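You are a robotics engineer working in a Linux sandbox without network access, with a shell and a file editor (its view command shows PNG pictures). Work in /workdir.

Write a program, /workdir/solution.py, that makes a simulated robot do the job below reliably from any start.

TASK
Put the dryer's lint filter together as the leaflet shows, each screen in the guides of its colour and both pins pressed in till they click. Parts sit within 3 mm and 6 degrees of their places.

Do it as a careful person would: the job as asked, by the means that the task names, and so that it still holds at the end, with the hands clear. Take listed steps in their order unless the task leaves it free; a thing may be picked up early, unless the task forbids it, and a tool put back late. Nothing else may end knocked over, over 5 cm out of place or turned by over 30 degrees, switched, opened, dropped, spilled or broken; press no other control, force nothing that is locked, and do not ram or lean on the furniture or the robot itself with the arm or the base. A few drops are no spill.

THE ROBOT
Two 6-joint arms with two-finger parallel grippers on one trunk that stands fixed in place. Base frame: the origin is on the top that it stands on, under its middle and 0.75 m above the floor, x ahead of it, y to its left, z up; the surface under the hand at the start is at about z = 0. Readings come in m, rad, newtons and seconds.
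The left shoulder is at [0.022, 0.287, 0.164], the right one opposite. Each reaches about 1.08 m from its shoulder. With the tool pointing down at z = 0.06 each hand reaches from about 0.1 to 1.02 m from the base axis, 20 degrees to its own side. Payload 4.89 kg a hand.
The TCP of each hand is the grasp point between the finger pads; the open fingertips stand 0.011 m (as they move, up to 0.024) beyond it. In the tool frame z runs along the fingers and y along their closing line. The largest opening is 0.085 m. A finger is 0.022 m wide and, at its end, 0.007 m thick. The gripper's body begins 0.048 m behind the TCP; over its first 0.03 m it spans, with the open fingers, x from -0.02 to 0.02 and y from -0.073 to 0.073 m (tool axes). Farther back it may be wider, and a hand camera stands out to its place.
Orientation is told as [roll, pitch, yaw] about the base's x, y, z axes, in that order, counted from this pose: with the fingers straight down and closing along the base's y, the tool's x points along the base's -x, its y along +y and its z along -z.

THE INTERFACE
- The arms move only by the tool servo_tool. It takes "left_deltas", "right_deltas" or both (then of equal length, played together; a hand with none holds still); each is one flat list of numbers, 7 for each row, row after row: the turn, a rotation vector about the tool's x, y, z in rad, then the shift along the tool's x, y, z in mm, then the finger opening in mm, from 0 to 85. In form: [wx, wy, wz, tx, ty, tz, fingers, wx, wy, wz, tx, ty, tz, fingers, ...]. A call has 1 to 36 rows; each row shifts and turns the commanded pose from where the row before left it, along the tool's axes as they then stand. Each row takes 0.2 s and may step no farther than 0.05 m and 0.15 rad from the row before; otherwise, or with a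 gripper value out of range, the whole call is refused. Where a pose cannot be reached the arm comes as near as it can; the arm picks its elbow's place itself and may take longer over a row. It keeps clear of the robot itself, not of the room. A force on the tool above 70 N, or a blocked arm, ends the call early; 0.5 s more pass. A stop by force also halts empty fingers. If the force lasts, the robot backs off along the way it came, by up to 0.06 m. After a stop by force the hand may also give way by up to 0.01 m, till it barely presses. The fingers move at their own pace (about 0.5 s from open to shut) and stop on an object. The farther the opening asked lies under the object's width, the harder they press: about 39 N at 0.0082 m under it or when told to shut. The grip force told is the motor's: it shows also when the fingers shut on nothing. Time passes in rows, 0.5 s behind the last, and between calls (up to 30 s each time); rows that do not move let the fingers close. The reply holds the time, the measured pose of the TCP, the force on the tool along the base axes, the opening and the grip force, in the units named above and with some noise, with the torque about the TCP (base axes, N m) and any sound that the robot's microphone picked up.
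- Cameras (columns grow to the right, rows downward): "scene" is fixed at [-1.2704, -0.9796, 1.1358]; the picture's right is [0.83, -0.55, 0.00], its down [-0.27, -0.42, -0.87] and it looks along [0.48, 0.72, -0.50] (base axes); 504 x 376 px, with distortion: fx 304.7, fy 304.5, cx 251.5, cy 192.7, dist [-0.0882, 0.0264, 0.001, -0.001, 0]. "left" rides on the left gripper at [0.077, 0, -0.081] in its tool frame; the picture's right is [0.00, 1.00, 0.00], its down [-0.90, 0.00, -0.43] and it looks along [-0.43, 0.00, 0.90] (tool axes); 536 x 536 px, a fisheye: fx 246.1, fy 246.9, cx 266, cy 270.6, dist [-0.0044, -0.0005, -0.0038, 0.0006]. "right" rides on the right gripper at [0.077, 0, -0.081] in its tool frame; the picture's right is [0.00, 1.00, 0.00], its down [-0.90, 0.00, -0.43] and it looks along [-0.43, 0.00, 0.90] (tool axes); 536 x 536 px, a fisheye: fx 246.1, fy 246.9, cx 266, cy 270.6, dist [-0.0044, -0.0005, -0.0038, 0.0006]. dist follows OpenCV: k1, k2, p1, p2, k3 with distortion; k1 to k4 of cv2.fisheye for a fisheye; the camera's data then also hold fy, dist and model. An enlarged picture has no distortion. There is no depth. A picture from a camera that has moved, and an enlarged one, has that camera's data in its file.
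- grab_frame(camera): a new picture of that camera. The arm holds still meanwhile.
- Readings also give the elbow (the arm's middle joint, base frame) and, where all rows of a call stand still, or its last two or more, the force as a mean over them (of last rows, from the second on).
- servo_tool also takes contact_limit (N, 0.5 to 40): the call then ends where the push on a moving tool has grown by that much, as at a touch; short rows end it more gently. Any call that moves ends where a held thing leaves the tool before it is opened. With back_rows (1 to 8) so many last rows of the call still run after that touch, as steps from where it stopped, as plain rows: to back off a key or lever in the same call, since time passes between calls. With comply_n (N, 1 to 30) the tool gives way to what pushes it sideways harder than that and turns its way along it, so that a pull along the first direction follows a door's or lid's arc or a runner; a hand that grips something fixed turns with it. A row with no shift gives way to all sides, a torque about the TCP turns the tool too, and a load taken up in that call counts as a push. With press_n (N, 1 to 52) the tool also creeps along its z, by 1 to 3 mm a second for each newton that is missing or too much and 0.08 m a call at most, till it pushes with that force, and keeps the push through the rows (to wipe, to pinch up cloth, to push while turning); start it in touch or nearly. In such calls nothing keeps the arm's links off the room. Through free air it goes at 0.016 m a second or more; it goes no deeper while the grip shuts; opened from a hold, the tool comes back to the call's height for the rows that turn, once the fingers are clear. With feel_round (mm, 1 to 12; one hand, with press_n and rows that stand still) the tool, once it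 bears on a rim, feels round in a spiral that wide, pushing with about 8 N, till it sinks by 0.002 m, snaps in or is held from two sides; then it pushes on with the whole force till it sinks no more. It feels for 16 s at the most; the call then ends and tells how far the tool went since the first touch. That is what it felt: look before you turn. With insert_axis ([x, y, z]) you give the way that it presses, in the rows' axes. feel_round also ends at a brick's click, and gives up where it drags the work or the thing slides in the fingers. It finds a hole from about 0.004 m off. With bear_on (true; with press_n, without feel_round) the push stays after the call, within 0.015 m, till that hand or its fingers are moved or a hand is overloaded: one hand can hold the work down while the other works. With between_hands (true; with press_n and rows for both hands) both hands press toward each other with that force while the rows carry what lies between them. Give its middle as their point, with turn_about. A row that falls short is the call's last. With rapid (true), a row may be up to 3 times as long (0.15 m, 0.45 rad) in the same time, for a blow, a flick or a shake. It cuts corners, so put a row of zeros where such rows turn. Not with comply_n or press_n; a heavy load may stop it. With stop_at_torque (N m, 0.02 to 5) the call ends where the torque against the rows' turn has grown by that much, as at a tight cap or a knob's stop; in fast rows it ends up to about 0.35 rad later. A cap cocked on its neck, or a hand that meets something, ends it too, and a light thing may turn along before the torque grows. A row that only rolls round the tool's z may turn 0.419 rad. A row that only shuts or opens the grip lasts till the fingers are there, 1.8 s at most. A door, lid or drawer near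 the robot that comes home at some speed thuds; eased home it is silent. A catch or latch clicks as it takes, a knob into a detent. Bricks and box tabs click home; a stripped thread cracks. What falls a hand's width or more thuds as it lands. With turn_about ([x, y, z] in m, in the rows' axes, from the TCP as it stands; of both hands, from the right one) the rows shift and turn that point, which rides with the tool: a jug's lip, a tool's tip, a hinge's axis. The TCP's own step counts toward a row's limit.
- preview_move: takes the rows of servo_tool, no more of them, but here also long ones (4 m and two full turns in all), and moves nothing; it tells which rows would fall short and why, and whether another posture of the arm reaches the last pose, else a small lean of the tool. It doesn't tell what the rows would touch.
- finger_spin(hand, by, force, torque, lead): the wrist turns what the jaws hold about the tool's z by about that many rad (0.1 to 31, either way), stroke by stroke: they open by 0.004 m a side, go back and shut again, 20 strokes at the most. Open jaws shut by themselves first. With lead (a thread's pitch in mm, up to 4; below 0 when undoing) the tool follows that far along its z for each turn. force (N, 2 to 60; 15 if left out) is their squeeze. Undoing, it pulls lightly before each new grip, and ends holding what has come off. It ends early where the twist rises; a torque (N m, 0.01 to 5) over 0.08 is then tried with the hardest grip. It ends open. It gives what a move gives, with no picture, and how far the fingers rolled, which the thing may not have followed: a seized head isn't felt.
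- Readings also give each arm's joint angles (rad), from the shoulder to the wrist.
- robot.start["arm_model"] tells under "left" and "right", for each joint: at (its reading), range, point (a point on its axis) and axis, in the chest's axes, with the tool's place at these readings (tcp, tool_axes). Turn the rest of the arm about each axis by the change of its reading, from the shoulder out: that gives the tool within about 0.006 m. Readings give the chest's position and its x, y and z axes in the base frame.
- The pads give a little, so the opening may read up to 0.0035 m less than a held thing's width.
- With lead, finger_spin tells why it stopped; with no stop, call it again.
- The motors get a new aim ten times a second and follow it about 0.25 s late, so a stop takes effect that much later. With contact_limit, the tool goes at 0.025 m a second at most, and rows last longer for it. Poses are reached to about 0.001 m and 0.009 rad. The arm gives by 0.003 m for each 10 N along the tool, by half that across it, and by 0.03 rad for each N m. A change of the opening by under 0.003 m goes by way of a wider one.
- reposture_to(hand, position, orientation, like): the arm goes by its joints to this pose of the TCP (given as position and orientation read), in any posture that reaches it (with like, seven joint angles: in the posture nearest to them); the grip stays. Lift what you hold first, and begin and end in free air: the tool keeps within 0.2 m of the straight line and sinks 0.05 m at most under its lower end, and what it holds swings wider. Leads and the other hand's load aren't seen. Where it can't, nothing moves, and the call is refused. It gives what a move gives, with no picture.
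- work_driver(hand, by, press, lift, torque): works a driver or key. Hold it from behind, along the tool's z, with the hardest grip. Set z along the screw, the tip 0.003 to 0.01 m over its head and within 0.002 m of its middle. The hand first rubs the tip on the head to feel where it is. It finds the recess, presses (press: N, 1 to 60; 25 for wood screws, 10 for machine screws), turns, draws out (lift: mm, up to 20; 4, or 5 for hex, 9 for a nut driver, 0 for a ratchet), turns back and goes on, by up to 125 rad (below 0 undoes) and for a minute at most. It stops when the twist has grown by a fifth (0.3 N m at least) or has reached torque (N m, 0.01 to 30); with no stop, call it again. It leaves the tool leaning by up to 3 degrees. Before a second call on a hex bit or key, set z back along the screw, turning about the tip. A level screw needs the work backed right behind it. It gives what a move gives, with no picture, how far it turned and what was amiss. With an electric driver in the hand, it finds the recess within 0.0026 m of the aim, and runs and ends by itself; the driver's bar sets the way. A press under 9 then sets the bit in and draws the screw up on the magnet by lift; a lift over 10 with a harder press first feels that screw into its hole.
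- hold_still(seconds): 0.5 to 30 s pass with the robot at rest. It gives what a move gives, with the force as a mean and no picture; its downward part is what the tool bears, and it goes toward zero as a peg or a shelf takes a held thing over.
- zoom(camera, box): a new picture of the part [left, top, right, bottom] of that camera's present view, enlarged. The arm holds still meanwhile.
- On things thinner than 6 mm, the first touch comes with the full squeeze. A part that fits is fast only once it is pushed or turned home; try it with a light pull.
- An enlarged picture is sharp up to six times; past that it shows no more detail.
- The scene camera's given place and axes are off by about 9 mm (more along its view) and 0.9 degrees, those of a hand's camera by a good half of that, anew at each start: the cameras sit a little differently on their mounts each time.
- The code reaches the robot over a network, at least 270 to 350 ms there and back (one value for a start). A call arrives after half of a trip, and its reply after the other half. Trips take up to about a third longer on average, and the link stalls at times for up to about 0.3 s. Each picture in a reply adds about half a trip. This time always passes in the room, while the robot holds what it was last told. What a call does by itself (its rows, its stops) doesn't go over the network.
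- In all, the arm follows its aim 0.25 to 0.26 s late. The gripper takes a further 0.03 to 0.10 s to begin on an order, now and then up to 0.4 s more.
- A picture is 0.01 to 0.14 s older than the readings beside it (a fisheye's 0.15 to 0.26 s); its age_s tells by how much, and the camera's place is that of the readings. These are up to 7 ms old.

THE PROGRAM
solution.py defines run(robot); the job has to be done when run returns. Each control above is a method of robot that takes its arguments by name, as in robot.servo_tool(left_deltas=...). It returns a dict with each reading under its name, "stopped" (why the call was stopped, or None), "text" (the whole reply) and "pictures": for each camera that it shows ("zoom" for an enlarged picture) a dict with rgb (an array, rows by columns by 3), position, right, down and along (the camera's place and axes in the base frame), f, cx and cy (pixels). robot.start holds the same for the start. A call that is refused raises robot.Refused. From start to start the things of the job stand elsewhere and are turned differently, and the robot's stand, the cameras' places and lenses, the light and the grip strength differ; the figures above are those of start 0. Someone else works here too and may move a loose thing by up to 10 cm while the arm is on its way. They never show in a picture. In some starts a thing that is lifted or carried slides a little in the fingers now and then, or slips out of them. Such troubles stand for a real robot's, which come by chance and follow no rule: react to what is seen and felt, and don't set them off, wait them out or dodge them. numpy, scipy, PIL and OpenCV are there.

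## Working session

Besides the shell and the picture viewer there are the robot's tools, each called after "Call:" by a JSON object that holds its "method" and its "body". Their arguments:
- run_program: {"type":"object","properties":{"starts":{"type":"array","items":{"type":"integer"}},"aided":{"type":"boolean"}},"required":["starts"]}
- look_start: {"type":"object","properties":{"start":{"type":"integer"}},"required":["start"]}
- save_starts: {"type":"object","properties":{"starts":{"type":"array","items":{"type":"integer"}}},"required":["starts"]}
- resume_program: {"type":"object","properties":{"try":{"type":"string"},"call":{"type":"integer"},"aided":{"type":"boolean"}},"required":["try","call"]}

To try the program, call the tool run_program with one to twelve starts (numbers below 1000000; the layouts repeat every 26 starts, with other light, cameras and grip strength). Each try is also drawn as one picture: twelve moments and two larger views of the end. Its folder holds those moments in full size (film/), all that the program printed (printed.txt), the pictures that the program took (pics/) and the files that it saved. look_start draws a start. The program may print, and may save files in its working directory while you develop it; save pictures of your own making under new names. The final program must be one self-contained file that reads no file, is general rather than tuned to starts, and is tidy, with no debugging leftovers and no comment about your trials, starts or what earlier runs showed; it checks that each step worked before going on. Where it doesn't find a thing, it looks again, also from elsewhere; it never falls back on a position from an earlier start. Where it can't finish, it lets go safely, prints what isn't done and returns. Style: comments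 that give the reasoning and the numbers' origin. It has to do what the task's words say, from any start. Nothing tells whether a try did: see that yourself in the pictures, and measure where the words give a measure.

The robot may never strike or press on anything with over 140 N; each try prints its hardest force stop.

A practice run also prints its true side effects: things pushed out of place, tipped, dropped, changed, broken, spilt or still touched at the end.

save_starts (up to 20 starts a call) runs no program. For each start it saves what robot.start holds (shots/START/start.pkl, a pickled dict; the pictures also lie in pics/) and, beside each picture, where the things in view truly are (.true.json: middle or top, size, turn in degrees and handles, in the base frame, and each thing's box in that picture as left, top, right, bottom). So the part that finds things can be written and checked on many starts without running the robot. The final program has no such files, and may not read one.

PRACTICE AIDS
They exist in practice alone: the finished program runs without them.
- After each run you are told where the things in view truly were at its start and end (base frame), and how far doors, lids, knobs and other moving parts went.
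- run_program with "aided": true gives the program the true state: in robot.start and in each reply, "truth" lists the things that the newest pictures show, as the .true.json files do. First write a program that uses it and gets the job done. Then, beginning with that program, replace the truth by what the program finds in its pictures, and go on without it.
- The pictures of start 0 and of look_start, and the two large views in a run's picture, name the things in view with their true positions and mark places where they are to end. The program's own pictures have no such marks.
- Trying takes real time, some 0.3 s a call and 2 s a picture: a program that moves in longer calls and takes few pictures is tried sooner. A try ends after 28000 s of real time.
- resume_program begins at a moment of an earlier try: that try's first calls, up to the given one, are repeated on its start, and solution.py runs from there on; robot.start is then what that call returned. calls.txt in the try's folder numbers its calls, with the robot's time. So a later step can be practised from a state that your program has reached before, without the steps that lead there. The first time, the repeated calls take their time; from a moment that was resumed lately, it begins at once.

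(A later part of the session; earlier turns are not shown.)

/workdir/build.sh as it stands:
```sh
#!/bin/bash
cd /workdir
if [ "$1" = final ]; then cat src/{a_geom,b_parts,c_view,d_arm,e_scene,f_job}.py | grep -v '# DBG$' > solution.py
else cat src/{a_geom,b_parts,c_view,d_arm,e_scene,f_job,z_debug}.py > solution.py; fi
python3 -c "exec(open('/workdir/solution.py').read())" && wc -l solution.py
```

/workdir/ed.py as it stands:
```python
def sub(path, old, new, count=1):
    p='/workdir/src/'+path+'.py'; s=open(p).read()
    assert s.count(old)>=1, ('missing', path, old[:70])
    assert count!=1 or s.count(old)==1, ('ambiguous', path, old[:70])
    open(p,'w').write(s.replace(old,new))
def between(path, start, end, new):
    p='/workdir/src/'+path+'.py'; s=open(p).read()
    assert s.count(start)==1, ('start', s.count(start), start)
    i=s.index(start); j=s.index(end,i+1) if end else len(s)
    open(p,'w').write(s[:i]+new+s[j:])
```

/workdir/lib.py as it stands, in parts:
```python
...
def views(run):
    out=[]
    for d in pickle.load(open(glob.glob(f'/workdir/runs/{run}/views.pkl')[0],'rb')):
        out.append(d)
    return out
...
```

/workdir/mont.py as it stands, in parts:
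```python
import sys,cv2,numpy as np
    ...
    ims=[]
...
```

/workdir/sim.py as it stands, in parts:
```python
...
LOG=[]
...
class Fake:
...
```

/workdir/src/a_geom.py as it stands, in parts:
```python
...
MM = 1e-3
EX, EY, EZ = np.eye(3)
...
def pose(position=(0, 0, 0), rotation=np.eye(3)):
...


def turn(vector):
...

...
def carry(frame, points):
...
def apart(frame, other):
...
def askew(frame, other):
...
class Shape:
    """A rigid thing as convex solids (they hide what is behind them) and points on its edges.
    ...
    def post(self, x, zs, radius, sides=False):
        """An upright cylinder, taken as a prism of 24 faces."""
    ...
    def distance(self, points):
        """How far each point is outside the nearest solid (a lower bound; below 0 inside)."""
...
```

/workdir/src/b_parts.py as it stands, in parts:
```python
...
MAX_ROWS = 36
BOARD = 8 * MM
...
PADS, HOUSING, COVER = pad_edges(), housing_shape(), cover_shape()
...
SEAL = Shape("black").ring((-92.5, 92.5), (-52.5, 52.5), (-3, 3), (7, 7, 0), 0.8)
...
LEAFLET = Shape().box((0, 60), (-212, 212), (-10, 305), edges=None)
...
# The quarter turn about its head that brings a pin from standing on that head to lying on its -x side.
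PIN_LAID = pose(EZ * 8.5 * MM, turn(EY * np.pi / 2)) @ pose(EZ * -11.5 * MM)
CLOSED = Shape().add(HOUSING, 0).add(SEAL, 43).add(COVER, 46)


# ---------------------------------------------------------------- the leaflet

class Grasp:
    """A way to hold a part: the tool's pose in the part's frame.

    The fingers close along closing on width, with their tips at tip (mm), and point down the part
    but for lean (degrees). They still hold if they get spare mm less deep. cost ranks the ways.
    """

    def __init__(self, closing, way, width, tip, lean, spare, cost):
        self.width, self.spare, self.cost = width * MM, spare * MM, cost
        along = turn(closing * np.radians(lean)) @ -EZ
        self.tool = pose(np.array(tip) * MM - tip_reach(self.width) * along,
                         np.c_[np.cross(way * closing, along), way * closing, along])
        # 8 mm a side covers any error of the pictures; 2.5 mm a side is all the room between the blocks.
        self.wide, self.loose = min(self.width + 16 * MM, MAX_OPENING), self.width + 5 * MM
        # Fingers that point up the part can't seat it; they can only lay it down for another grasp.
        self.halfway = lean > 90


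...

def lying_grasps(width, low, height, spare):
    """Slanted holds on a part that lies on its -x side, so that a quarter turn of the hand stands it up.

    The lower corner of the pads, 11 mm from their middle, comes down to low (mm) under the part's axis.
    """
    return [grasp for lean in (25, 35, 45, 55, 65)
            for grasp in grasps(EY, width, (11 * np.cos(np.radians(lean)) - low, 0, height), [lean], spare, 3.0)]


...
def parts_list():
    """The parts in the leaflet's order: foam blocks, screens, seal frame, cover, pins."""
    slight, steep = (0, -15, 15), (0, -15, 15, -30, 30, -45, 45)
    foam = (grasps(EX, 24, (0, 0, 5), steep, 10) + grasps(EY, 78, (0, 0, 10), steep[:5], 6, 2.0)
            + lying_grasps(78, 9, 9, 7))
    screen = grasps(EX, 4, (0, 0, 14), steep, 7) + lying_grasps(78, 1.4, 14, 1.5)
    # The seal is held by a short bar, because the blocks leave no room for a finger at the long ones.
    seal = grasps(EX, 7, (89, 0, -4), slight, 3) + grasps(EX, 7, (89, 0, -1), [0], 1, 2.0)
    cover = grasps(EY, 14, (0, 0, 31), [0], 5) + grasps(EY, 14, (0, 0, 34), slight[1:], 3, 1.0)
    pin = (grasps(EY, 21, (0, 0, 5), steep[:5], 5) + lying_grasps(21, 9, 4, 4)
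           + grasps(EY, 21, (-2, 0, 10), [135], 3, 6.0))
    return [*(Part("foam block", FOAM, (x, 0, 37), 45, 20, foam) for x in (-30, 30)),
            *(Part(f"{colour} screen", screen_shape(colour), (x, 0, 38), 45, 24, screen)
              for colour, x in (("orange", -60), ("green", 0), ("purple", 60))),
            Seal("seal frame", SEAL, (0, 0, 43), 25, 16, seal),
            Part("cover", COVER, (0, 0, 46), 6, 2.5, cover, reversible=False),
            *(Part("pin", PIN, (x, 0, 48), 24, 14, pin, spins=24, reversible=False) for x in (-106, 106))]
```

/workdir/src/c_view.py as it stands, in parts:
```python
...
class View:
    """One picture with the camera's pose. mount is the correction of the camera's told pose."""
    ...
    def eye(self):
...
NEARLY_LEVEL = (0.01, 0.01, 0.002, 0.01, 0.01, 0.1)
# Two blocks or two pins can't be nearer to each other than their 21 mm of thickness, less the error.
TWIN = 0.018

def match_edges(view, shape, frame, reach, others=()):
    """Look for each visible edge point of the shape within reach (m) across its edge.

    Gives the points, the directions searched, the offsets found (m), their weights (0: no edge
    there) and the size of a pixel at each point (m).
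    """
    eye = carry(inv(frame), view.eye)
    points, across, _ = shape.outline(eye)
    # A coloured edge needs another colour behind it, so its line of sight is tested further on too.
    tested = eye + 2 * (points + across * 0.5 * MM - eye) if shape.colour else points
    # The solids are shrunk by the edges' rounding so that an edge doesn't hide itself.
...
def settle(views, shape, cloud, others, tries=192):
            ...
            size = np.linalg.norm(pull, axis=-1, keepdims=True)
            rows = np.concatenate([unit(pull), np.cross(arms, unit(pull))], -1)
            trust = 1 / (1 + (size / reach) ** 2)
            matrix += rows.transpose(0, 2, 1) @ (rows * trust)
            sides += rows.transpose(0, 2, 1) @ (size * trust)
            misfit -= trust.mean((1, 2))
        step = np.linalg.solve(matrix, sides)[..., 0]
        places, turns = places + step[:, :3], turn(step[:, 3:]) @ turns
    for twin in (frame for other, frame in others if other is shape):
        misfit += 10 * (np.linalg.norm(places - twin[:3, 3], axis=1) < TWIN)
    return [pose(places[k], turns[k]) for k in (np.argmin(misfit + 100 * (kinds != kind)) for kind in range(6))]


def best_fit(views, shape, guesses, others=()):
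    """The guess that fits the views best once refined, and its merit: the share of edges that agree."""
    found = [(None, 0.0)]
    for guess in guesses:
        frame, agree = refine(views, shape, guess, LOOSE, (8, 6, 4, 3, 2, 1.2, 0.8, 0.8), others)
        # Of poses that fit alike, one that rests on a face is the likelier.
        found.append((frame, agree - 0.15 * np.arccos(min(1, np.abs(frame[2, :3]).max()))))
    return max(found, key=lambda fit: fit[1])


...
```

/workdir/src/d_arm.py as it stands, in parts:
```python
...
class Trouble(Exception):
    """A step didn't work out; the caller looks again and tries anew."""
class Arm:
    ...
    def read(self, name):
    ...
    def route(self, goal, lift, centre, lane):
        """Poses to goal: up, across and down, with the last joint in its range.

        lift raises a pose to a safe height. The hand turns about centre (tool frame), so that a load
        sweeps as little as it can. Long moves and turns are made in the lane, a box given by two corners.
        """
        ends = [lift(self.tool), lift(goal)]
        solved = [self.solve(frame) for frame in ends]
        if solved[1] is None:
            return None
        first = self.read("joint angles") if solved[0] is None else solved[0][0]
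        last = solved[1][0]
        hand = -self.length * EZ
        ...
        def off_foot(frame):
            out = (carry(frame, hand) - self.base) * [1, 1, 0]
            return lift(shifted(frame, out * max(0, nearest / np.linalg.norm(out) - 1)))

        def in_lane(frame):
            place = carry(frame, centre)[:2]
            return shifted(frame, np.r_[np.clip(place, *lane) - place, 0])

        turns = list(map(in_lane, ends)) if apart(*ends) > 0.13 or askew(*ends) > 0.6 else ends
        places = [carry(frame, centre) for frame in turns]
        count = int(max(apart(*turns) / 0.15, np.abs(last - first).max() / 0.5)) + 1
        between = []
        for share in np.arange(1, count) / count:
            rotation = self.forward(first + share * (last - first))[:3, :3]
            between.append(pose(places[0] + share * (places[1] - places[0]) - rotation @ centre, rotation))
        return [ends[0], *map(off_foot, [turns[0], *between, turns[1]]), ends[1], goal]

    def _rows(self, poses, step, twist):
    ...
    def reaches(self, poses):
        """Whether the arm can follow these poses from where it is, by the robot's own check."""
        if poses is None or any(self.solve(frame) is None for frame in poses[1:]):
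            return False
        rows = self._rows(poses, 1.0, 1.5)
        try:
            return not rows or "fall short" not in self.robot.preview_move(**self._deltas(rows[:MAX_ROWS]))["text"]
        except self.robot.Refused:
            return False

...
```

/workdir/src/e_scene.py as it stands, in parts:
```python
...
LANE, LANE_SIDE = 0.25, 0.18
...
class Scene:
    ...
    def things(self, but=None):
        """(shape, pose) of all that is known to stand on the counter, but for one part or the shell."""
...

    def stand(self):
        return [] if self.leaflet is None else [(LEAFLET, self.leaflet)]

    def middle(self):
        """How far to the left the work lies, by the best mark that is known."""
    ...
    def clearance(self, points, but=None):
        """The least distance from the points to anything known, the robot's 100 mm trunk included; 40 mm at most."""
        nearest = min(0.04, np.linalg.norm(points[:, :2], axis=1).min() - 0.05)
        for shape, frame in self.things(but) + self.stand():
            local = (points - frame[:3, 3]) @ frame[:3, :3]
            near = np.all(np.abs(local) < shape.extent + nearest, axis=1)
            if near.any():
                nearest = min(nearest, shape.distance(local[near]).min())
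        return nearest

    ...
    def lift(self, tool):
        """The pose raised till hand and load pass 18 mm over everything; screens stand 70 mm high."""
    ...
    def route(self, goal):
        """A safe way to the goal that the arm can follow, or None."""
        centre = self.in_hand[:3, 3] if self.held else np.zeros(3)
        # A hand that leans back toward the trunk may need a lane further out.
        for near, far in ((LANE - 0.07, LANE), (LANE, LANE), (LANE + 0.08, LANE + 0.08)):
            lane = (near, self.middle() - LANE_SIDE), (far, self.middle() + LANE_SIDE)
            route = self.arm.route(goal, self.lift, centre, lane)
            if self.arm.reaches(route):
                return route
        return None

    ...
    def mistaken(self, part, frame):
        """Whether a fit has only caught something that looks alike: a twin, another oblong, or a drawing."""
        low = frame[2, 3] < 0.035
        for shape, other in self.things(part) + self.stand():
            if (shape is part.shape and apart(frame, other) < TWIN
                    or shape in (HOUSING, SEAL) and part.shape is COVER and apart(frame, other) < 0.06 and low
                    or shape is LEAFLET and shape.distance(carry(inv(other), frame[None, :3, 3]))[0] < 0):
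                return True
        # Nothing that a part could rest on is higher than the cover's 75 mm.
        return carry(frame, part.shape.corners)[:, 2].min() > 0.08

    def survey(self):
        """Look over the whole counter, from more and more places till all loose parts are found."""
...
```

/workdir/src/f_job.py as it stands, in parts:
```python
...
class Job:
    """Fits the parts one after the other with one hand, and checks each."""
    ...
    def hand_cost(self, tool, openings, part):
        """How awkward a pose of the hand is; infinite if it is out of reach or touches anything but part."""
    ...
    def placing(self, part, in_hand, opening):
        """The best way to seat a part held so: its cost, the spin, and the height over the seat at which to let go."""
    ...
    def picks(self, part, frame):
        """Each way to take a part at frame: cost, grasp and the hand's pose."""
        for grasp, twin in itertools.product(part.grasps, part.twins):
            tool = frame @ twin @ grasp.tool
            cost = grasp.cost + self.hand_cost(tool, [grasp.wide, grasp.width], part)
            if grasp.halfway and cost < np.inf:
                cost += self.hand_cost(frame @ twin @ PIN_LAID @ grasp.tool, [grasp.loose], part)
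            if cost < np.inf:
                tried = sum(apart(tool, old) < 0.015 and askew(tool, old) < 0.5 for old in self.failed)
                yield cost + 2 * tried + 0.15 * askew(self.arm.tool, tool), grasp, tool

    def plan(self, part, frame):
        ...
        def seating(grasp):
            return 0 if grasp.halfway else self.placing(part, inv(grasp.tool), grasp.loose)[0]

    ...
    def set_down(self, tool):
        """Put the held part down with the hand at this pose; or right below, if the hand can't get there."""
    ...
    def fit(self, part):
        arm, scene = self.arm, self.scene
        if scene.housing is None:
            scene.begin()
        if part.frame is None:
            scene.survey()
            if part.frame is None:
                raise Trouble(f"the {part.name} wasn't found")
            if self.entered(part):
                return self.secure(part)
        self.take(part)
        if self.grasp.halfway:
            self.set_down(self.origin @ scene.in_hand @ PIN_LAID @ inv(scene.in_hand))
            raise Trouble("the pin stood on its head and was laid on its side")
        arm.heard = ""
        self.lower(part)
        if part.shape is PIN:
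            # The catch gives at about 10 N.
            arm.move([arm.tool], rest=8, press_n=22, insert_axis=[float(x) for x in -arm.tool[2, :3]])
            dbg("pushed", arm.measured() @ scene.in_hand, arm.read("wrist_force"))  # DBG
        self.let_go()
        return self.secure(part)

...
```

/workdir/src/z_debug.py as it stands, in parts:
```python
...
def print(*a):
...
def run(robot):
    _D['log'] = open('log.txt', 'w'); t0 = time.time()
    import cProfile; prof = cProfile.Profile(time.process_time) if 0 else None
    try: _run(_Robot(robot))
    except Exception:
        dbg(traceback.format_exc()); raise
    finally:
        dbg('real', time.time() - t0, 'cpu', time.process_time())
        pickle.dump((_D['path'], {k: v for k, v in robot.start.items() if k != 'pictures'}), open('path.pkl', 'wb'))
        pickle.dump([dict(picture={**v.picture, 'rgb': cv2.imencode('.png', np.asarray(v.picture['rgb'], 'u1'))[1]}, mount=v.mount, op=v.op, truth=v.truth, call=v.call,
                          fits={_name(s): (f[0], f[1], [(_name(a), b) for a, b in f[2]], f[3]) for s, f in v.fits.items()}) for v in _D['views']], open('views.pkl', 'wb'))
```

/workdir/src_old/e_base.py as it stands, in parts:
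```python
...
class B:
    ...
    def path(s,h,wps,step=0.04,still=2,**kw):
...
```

View /workdir/v/a.png

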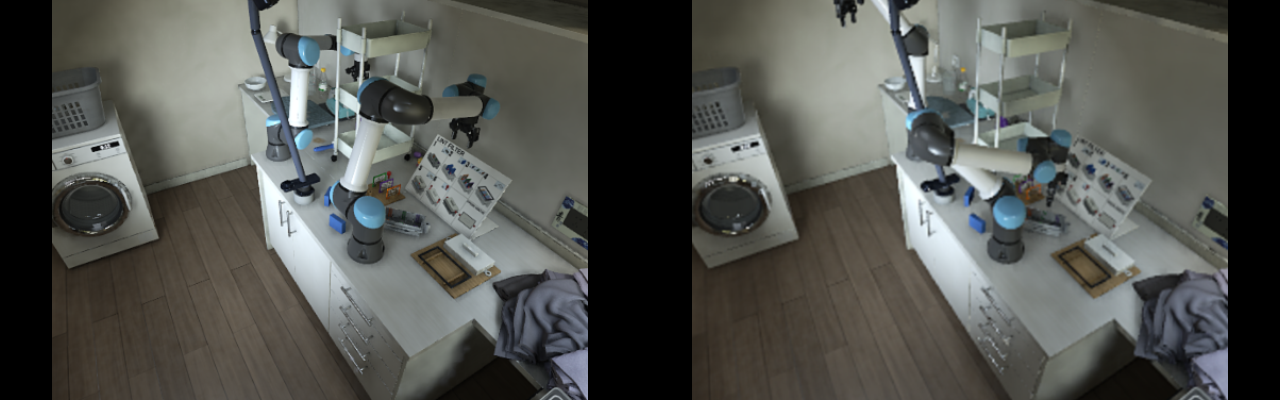

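```bash
cd /workdir; cp -r src src_018; cat > /tmp/e.py <<'E'
from ed import *
sub('b_parts','''PIN_LAID = pose(EZ * 8.5 * MM, turn(EY * np.pi / 2)) @ pose(EZ * -11.5 * MM)
''','''PIN_LAID = pose(EZ * 8.5 * MM, turn(EY * np.pi / 2)) @ pose(EZ * -11.5 * MM)
# A lying pin is turned end for end, nearly: the last joint can't make a half turn from everywhere.
PIN_TURNED = pose(rotation=turn(EX * np.radians(150)))
# The foot of the robot's trunk. The robot keeps its arm clear of itself, but not what it carries.
TRUNK = Shape().post(0, (0, 120), 50)
''')
sub('b_parts','''    but for lean (degrees). They still hold if they get spare mm less deep. cost ranks the ways.
    """

    def __init__(self, closing, way, width, tip, lean, spare, cost):
        self.width, self.spare, self.cost = width * MM, spare * MM, cost
''','''    but for lean (degrees). They still hold if they get spare mm less deep. cost ranks the ways.
    A grasp with a halfway pose (own frame) can't seat the part; it lays it down so for another grasp.
    """

    def __init__(self, closing, way, width, tip, lean, spare, cost, halfway):
        self.width, self.spare, self.cost, self.halfway = width * MM, spare * MM, cost, halfway
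''')
between('b_parts','        # Fingers that point up the part','def lying_grasps','''

def grasps(closing, width, tip, leans, spare, cost=0.0, halfway=None):
    return [Grasp(closing, way, width, tip, lean, spare, cost, halfway) for lean in leans for way in (-1, 1)]


''')
sub('b_parts','''           + grasps(EY, 21, (-2, 0, 10), [135], 3, 6.0))''','''           + grasps(EY, 21, (-2, 0, 10), [135], 3, 12.0, PIN_LAID)
           + grasps(EY, 21, (-7, 0, 11), [90], 4, 12.0, PIN_TURNED))''')
sub('f_job','''            if grasp.halfway and cost < np.inf:
                cost += self.hand_cost(frame @ twin @ PIN_LAID @ grasp.tool, [grasp.loose], part)
''','''            if grasp.halfway is not None and cost < np.inf:
                laid = frame @ twin @ grasp.halfway
                cost += self.hand_cost(laid @ grasp.tool, [grasp.loose], part) if laid[2, 0] > 0.9 else np.inf
''')
sub('f_job','return 0 if grasp.halfway else self.placing(part, inv(grasp.tool), grasp.loose)[0]','return self.placing(part, inv(grasp.tool), grasp.loose)[0] if grasp.halfway is None else 0')
sub('f_job','''        if self.grasp.halfway:
            self.set_down(self.origin @ scene.in_hand @ PIN_LAID @ inv(scene.in_hand))
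            raise Trouble("the pin stood on its head and was laid on its side")''','''        if self.grasp.halfway is not None:
            self.set_down(self.origin @ scene.in_hand @ self.grasp.halfway @ inv(scene.in_hand))
            raise Trouble(f"the {part.name} was laid down for a better grasp")''')
sub('e_scene','''    def stand(self):
        return [] if self.leaflet is None else [(LEAFLET, self.leaflet)]
''','''    def fixtures(self):
        return [(TRUNK, np.eye(4))] + ([] if self.leaflet is None else [(LEAFLET, self.leaflet)])
''')
sub('e_scene','self.stand()','self.fixtures()',0)
sub('e_scene','''        """The least distance from the points to anything known, the robot's 100 mm trunk included; 40 mm at most."""
        nearest = min(0.04, np.linalg.norm(points[:, :2], axis=1).min() - 0.05)
''','''        """The least distance from the points to anything known; 40 mm at most."""
        nearest = 0.04
''')
between('e_scene','        # A hand that leans back toward','            if self.arm.reaches(route)','''        # A hand that leans back toward the trunk may need a lane further out; a short move needs none.
        lanes = [((near, self.middle() - LANE_SIDE), (far, self.middle() + LANE_SIDE))
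                 for near, far in ((LANE - 0.07, LANE), (LANE, LANE), (LANE + 0.08, LANE + 0.08))]
        if apart(self.lift(self.arm.tool), self.lift(goal)) < 0.13 and askew(self.arm.tool, goal) < 0.6:
            lanes.insert(0, (-np.inf, np.inf))
        for lane in lanes:
            route = self.arm.route(goal, self.lift, centre, lane)
''')
sub('d_arm','turns = list(map(in_lane, ends)) if apart(*ends) > 0.13 or askew(*ends) > 0.6 else ends','turns = list(map(in_lane, ends))')
sub('d_arm','Long moves and turns are made in the lane, a box given by two corners.','It travels and turns in the lane, a level box given by two corners.')
sub('d_arm','''        rows = self._rows(poses, 1.0, 1.5)
        try:''','''        # The check skips what lies within a row, so the rows are as short as one call allows.
        for step in (0.03, 0.05, 0.08, 0.13, 0.3):
            rows = self._rows(poses, step, 5 * step)
            if len(rows) <= MAX_ROWS:
                break
        try:''')
between('e_scene','''        low = frame[2, 3] < 0.035''','''        # Nothing that a part could''','''        core = carry(frame, 0.5 * part.shape.edges[:, :3])
        for shape, other in self.things(part) + self.fixtures():
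            if shape in (part.shape, LEAFLET) and shape.distance(carry(inv(other), core)).min() < -MM:
                return True
            if shape in (HOUSING, SEAL) and part.shape is COVER and apart(frame, other) < 0.06 and frame[2, 3] < 0.035:
                return True
''')
between('c_view','    for twin in (frame for other','    return [pose(places[k]','''    cores = (places[:, None] + 0.5 * arms).reshape(-1, 3)
    for twin in (frame for other, frame in others if other is shape):
        misfit += 10 * (shape.distance(carry(inv(twin), cores)).reshape(tries, -1).min(1) < 0)
''')
between('c_view',"# Two blocks or two pins can't","\n\ndef match_edges","")
sub('z_debug',"    import cProfile; prof = cProfile.Profile(time.process_time) if 0 else None\n","")
E
python3 -c "import sys; sys.path.insert(0,'.'); exec(open('/tmp/e.py').read())"; ./build.sh
cat > t23.py <<'E'
# replay the survey's finding on saved overviews
import sys
from sim import *
import lib
lay={k:v for k,v in lay.items()}
for run in sys.argv[1:]:
    run=run.split('/')[-1]; D=lib.views(run); k=int(run.split('start')[1])%26
    ids=[i for i,d in enumerate(D) if d['picture'].get('model')=='fisheye' and i>6]
    sc=Job(Fake()).scene; sc.housing=[d['fits']['housing'][0] for d in D[:ids[0]] if 'housing' in d['fits']][-1]
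    mk=lambda d:View({**d['picture'],'rgb':cv2.imdecode(d['picture']['rgb'],1)},d['mount'],d['op'])
    sc.look_round=lambda n:[mk(D[i]) for i in ids[3*n:3*n+3] if i<ids[0]+9]
    LOG.clear(); t=time.time(); sc.survey(); out=[]
    for p in sc.parts:
        c=[x[1] for x in lay[k] if p.name.split()[0] in x[0]]
        out.append(p.name[:2]+('-' if p.frame is None else '%.0f'%(min([np.linalg.norm(x-carry(p.frame,EZ*.0235*(p.shape is COVER))) for x in c]+[.999])*1e3)))
    print(run,sc.surveys,' '.join(out),'|',' '.join('%.2f'%a[2][0][1] for a in LOG if a[0]=='survey' and a[2]),'%.0fs'%(time.time()-t))
E
python3 t23.py runs/018_* runs/013_*
```

```text
1730 solution.py
018_start31 2 fo7 fo2 or2 gr1 pu1 se1 co2 pi5 pi17 | 0.99 0.93 0.73 0.65 0.73 0.82 0.91 0.89 0.89 20s
018_start34 1 fo1 fo1 or1 gr2 pu1 se1 co2 pi2 pi4 | 1.00 1.00 0.76 0.64 0.69 0.78 0.79 0.96 0.91 22s
018_start36 1 fo11 fo9 or2 gr1 pu1 se2 co3 pi2 pi2 | 0.68 0.52 0.80 0.74 0.73 0.82 0.86 0.99 0.98 19s
018_start43 1 fo1 fo1 or2 gr1 pu1 se1 co2 pi1 pi1 | 0.99 0.98 0.79 0.72 0.82 0.79 0.84 1.00 0.93 21s
018_start47 1 fo1 fo3 or3 gr2 pu2 se3 co5 pi2 pi2 | 0.99 0.94 0.80 0.68 0.78 0.80 0.86 0.94 0.91 21s
018_start50 2 fo7 fo3 or2 gr1 pu1 se1 co2 pi266 pi1 | 1.00 0.82 0.71 0.77 0.79 0.85 0.99 0.72 0.51 25s
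018_start64 1 fo2 fo2 or3 gr2 pu2 se3 co4 pi2 pi3 | 0.99 0.95 0.81 0.72 0.78 0.86 0.91 0.94 0.93 24s
013_start15 1 fo1 fo1 or3 gr2 pu2 se2 co1 pi2 pi21 | 0.98 0.98 0.78 0.66 0.77 0.82 0.91 0.98 0.59 22s
013_start19 1 fo2 fo3 or1 gr1 pu1 se2 co2 pi2 pi21 | 1.00 0.96 0.82 0.72 0.75 0.87 0.95 0.98 0.93 17s
013_start22 1 fo2 fo1 or2 gr2 pu2 se2 co1 pi999 pi999 | 0.99 0.96 0.74 0.67 0.70 0.76 0.86 0.97 0.81 19s
013_start24 3 fo3 fo- or2 gr1 pu2 se1 co2 pi266 pi1 | 0.90 0.70 0.65 0.76 0.79 0.80 0.98 0.66 23s
013_start3 1 fo1 fo2 or1 gr1 pu1 se1 co2 pi1 pi2 | 0.97 0.96 0.85 0.70 0.80 0.86 0.94 1.00 1.00 22s
013_start38 1 fo2 fo2 or3 gr2 pu2 se3 co3 pi3 pi3 | 1.00 0.95 0.78 0.72 0.80 0.86 0.93 0.95 0.92 22s
013_start6 1 fo2 fo2 or2 gr1 pu1 se2 co3 pi1 pi1 | 0.99 0.94 0.78 0.70 0.79 0.83 0.85 1.00 0.99 21s
013_start7 1 fo3 fo10 or2 gr2 pu2 se3 co4 pi2 pi3 | 0.91 0.71 0.82 0.69 0.74 0.81 0.92 1.00 0.99 21s
```

```bash
cd /workdir; ./build.sh; grep -n "PIN_TURNED\|TRUNK\|TWIN" src/*.py | cut -c1-140; grep -h "survey pin\|inspect pin" runs/018_start31/log.txt runs/013_start19/log.txt runs/013_start15/log.txt | cut -c1-200 | head -14; python3 sim.py 24 5
```

```text
1730 solution.py
src/b_parts.py:95:PIN_TURNED = pose(rotation=turn(EX * np.radians(150)))
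src/b_parts.py:97:TRUNK = Shape().post(0, (0, 120), 50)
src/b_parts.py:179:           + grasps(EY, 21, (-7, 0, 11), [90], 4, 12.0, PIN_TURNED))
src/e_scene.py:42:        return [(TRUNK, np.eye(4))] + ([] if self.leaflet is None else [(LEAFLET, self.leaflet)])
 45.4 v9 c26 survey pin ((<220.5 277.5 30.4|1.6 29.4 -76.9> 0.892))
 45.4 v9 c26 survey pin ()
 82.5 v12 c35 survey pin ((<359.4 341.8 36.3|-154.2 -12.7 -16.3> 0.886))
553.5 v71 c427 inspect pin <222.3 273.6 30.6|0.1 5.0 -78.4> 0.724 0.739
625.8 v79 c478 inspect pin <362.0 345.2 20.6|-4.5 -0.1 177.3> 0.857 0.941
 43.3 v9 c31 survey pin ((<82.4 86.9 20.6|0.3 -2.4 145.4> 0.987) (<103.7 208.1 40.5|-160.5 -10.5 65.1> 0.942))
513.9 v69 c322 inspect pin <84.5 87.6 20.1|-0.9 -0.4 147.4> 0.79 0.824
607.9 v82 c380 survey pin ((<101.9 210.4 20.8|-0.5 -1.7 139.9> 0.985))
621.7 v84 c387 inspect pin <103.4 211.1 19.7|0.6 -0.3 144.0> 0.828 0.795
 44.6 v9 c30 survey pin ((<147.4 260.5 19.5|-0.5 -4.1 116.9> 0.989) (<405.1 328.6 40.0|-161.3 29.1 -91.6> 0.585))
516.0 v70 c319 inspect pin <93.4 277.9 14.6|148.7 15.4 -95.5> 0.722 0.824
533.6 v73 c332 survey pin ((<88.2 280.5 18.1|179.9 1.8 -43.0> 0.995) (<401.3 416.1 17.3|-159.3 30.5 -64.1> 0.905))
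549.7 v76 c345 survey pin ((<88.6 280.2 19.7|179.0 -1.0 -49.9> 0.996) (<402.4 427.1 5.0|6.0 -44.9 68.0> 0.783))
565.2 v79 c358 survey pin ((<88.5 279.9 19.0|-179.3 -0.9 78.1> 0.997) (<399.5 413.1 19.3|-140.8 15.4 -27.6> 0.883))
24 fo1.0/15 fo3.6Wd4 or0.9 gr1.0 pu0.9 se2.5d16 co2.0/15 pi1.7/15 0.9s | trolley 26 hand green [ 0.36 -0.09  0.11]
5 fo1.5 fo3.6 or0.9 gr1.7 pu0.9 se2.5d16 co0.1 pi1.2 pi2.3 1.2s | trunk 26 wrist foam  [0.04 0.18 0.11] | trolley 5 wrist pin [0.36 0.34 0.14]
```

```bash
cd /workdir; cat > /tmp/e.py <<'E'
from ed import *
sub('c_view','''        # Of poses that fit alike, one that rests on a face is the likelier.
        found.append((frame, agree - 0.15 * np.arccos(min(1, np.abs(frame[2, :3]).max()))))
''','''        # Of poses that fit alike, one that rests on a face, on the counter or a board, is the likelier.
        tilt = np.arccos(min(1, np.abs(frame[2, :3]).max()))
        raised = np.clip(carry(frame, shape.corners)[:, 2].min() / BOARD - 1.3, 0, 1)
        found.append((frame, agree - 0.15 * tilt - 0.1 * raised))
''')
E
python3 -c "import sys; sys.path.insert(0,'.'); exec(open('/tmp/e.py').read())"; ./build.sh; python3 t23.py 018_start31 013_start19 013_start15
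(for i in $(seq 150); do free -m | awk '/Mem/{print $3}'; sleep 10; done > /tmp/mem.txt 2>&1 &) 
```

```text
1732 solution.py
018_start31 2 fo7 fo2 or2 gr1 pu1 se1 co2 pi5 pi7 | 0.99 0.93 0.73 0.65 0.73 0.72 0.91 0.88 0.86 18s
013_start19 1 fo2 fo3 or1 gr1 pu1 se2 co2 pi2 pi7 | 1.00 0.96 0.82 0.72 0.75 0.77 0.95 0.98 0.92 17s
013_start15 1 fo1 fo1 or3 gr2 pu2 se2 co1 pi2 pi10 | 0.98 0.98 0.78 0.66 0.77 0.72 0.91 0.98 0.52 18s
```

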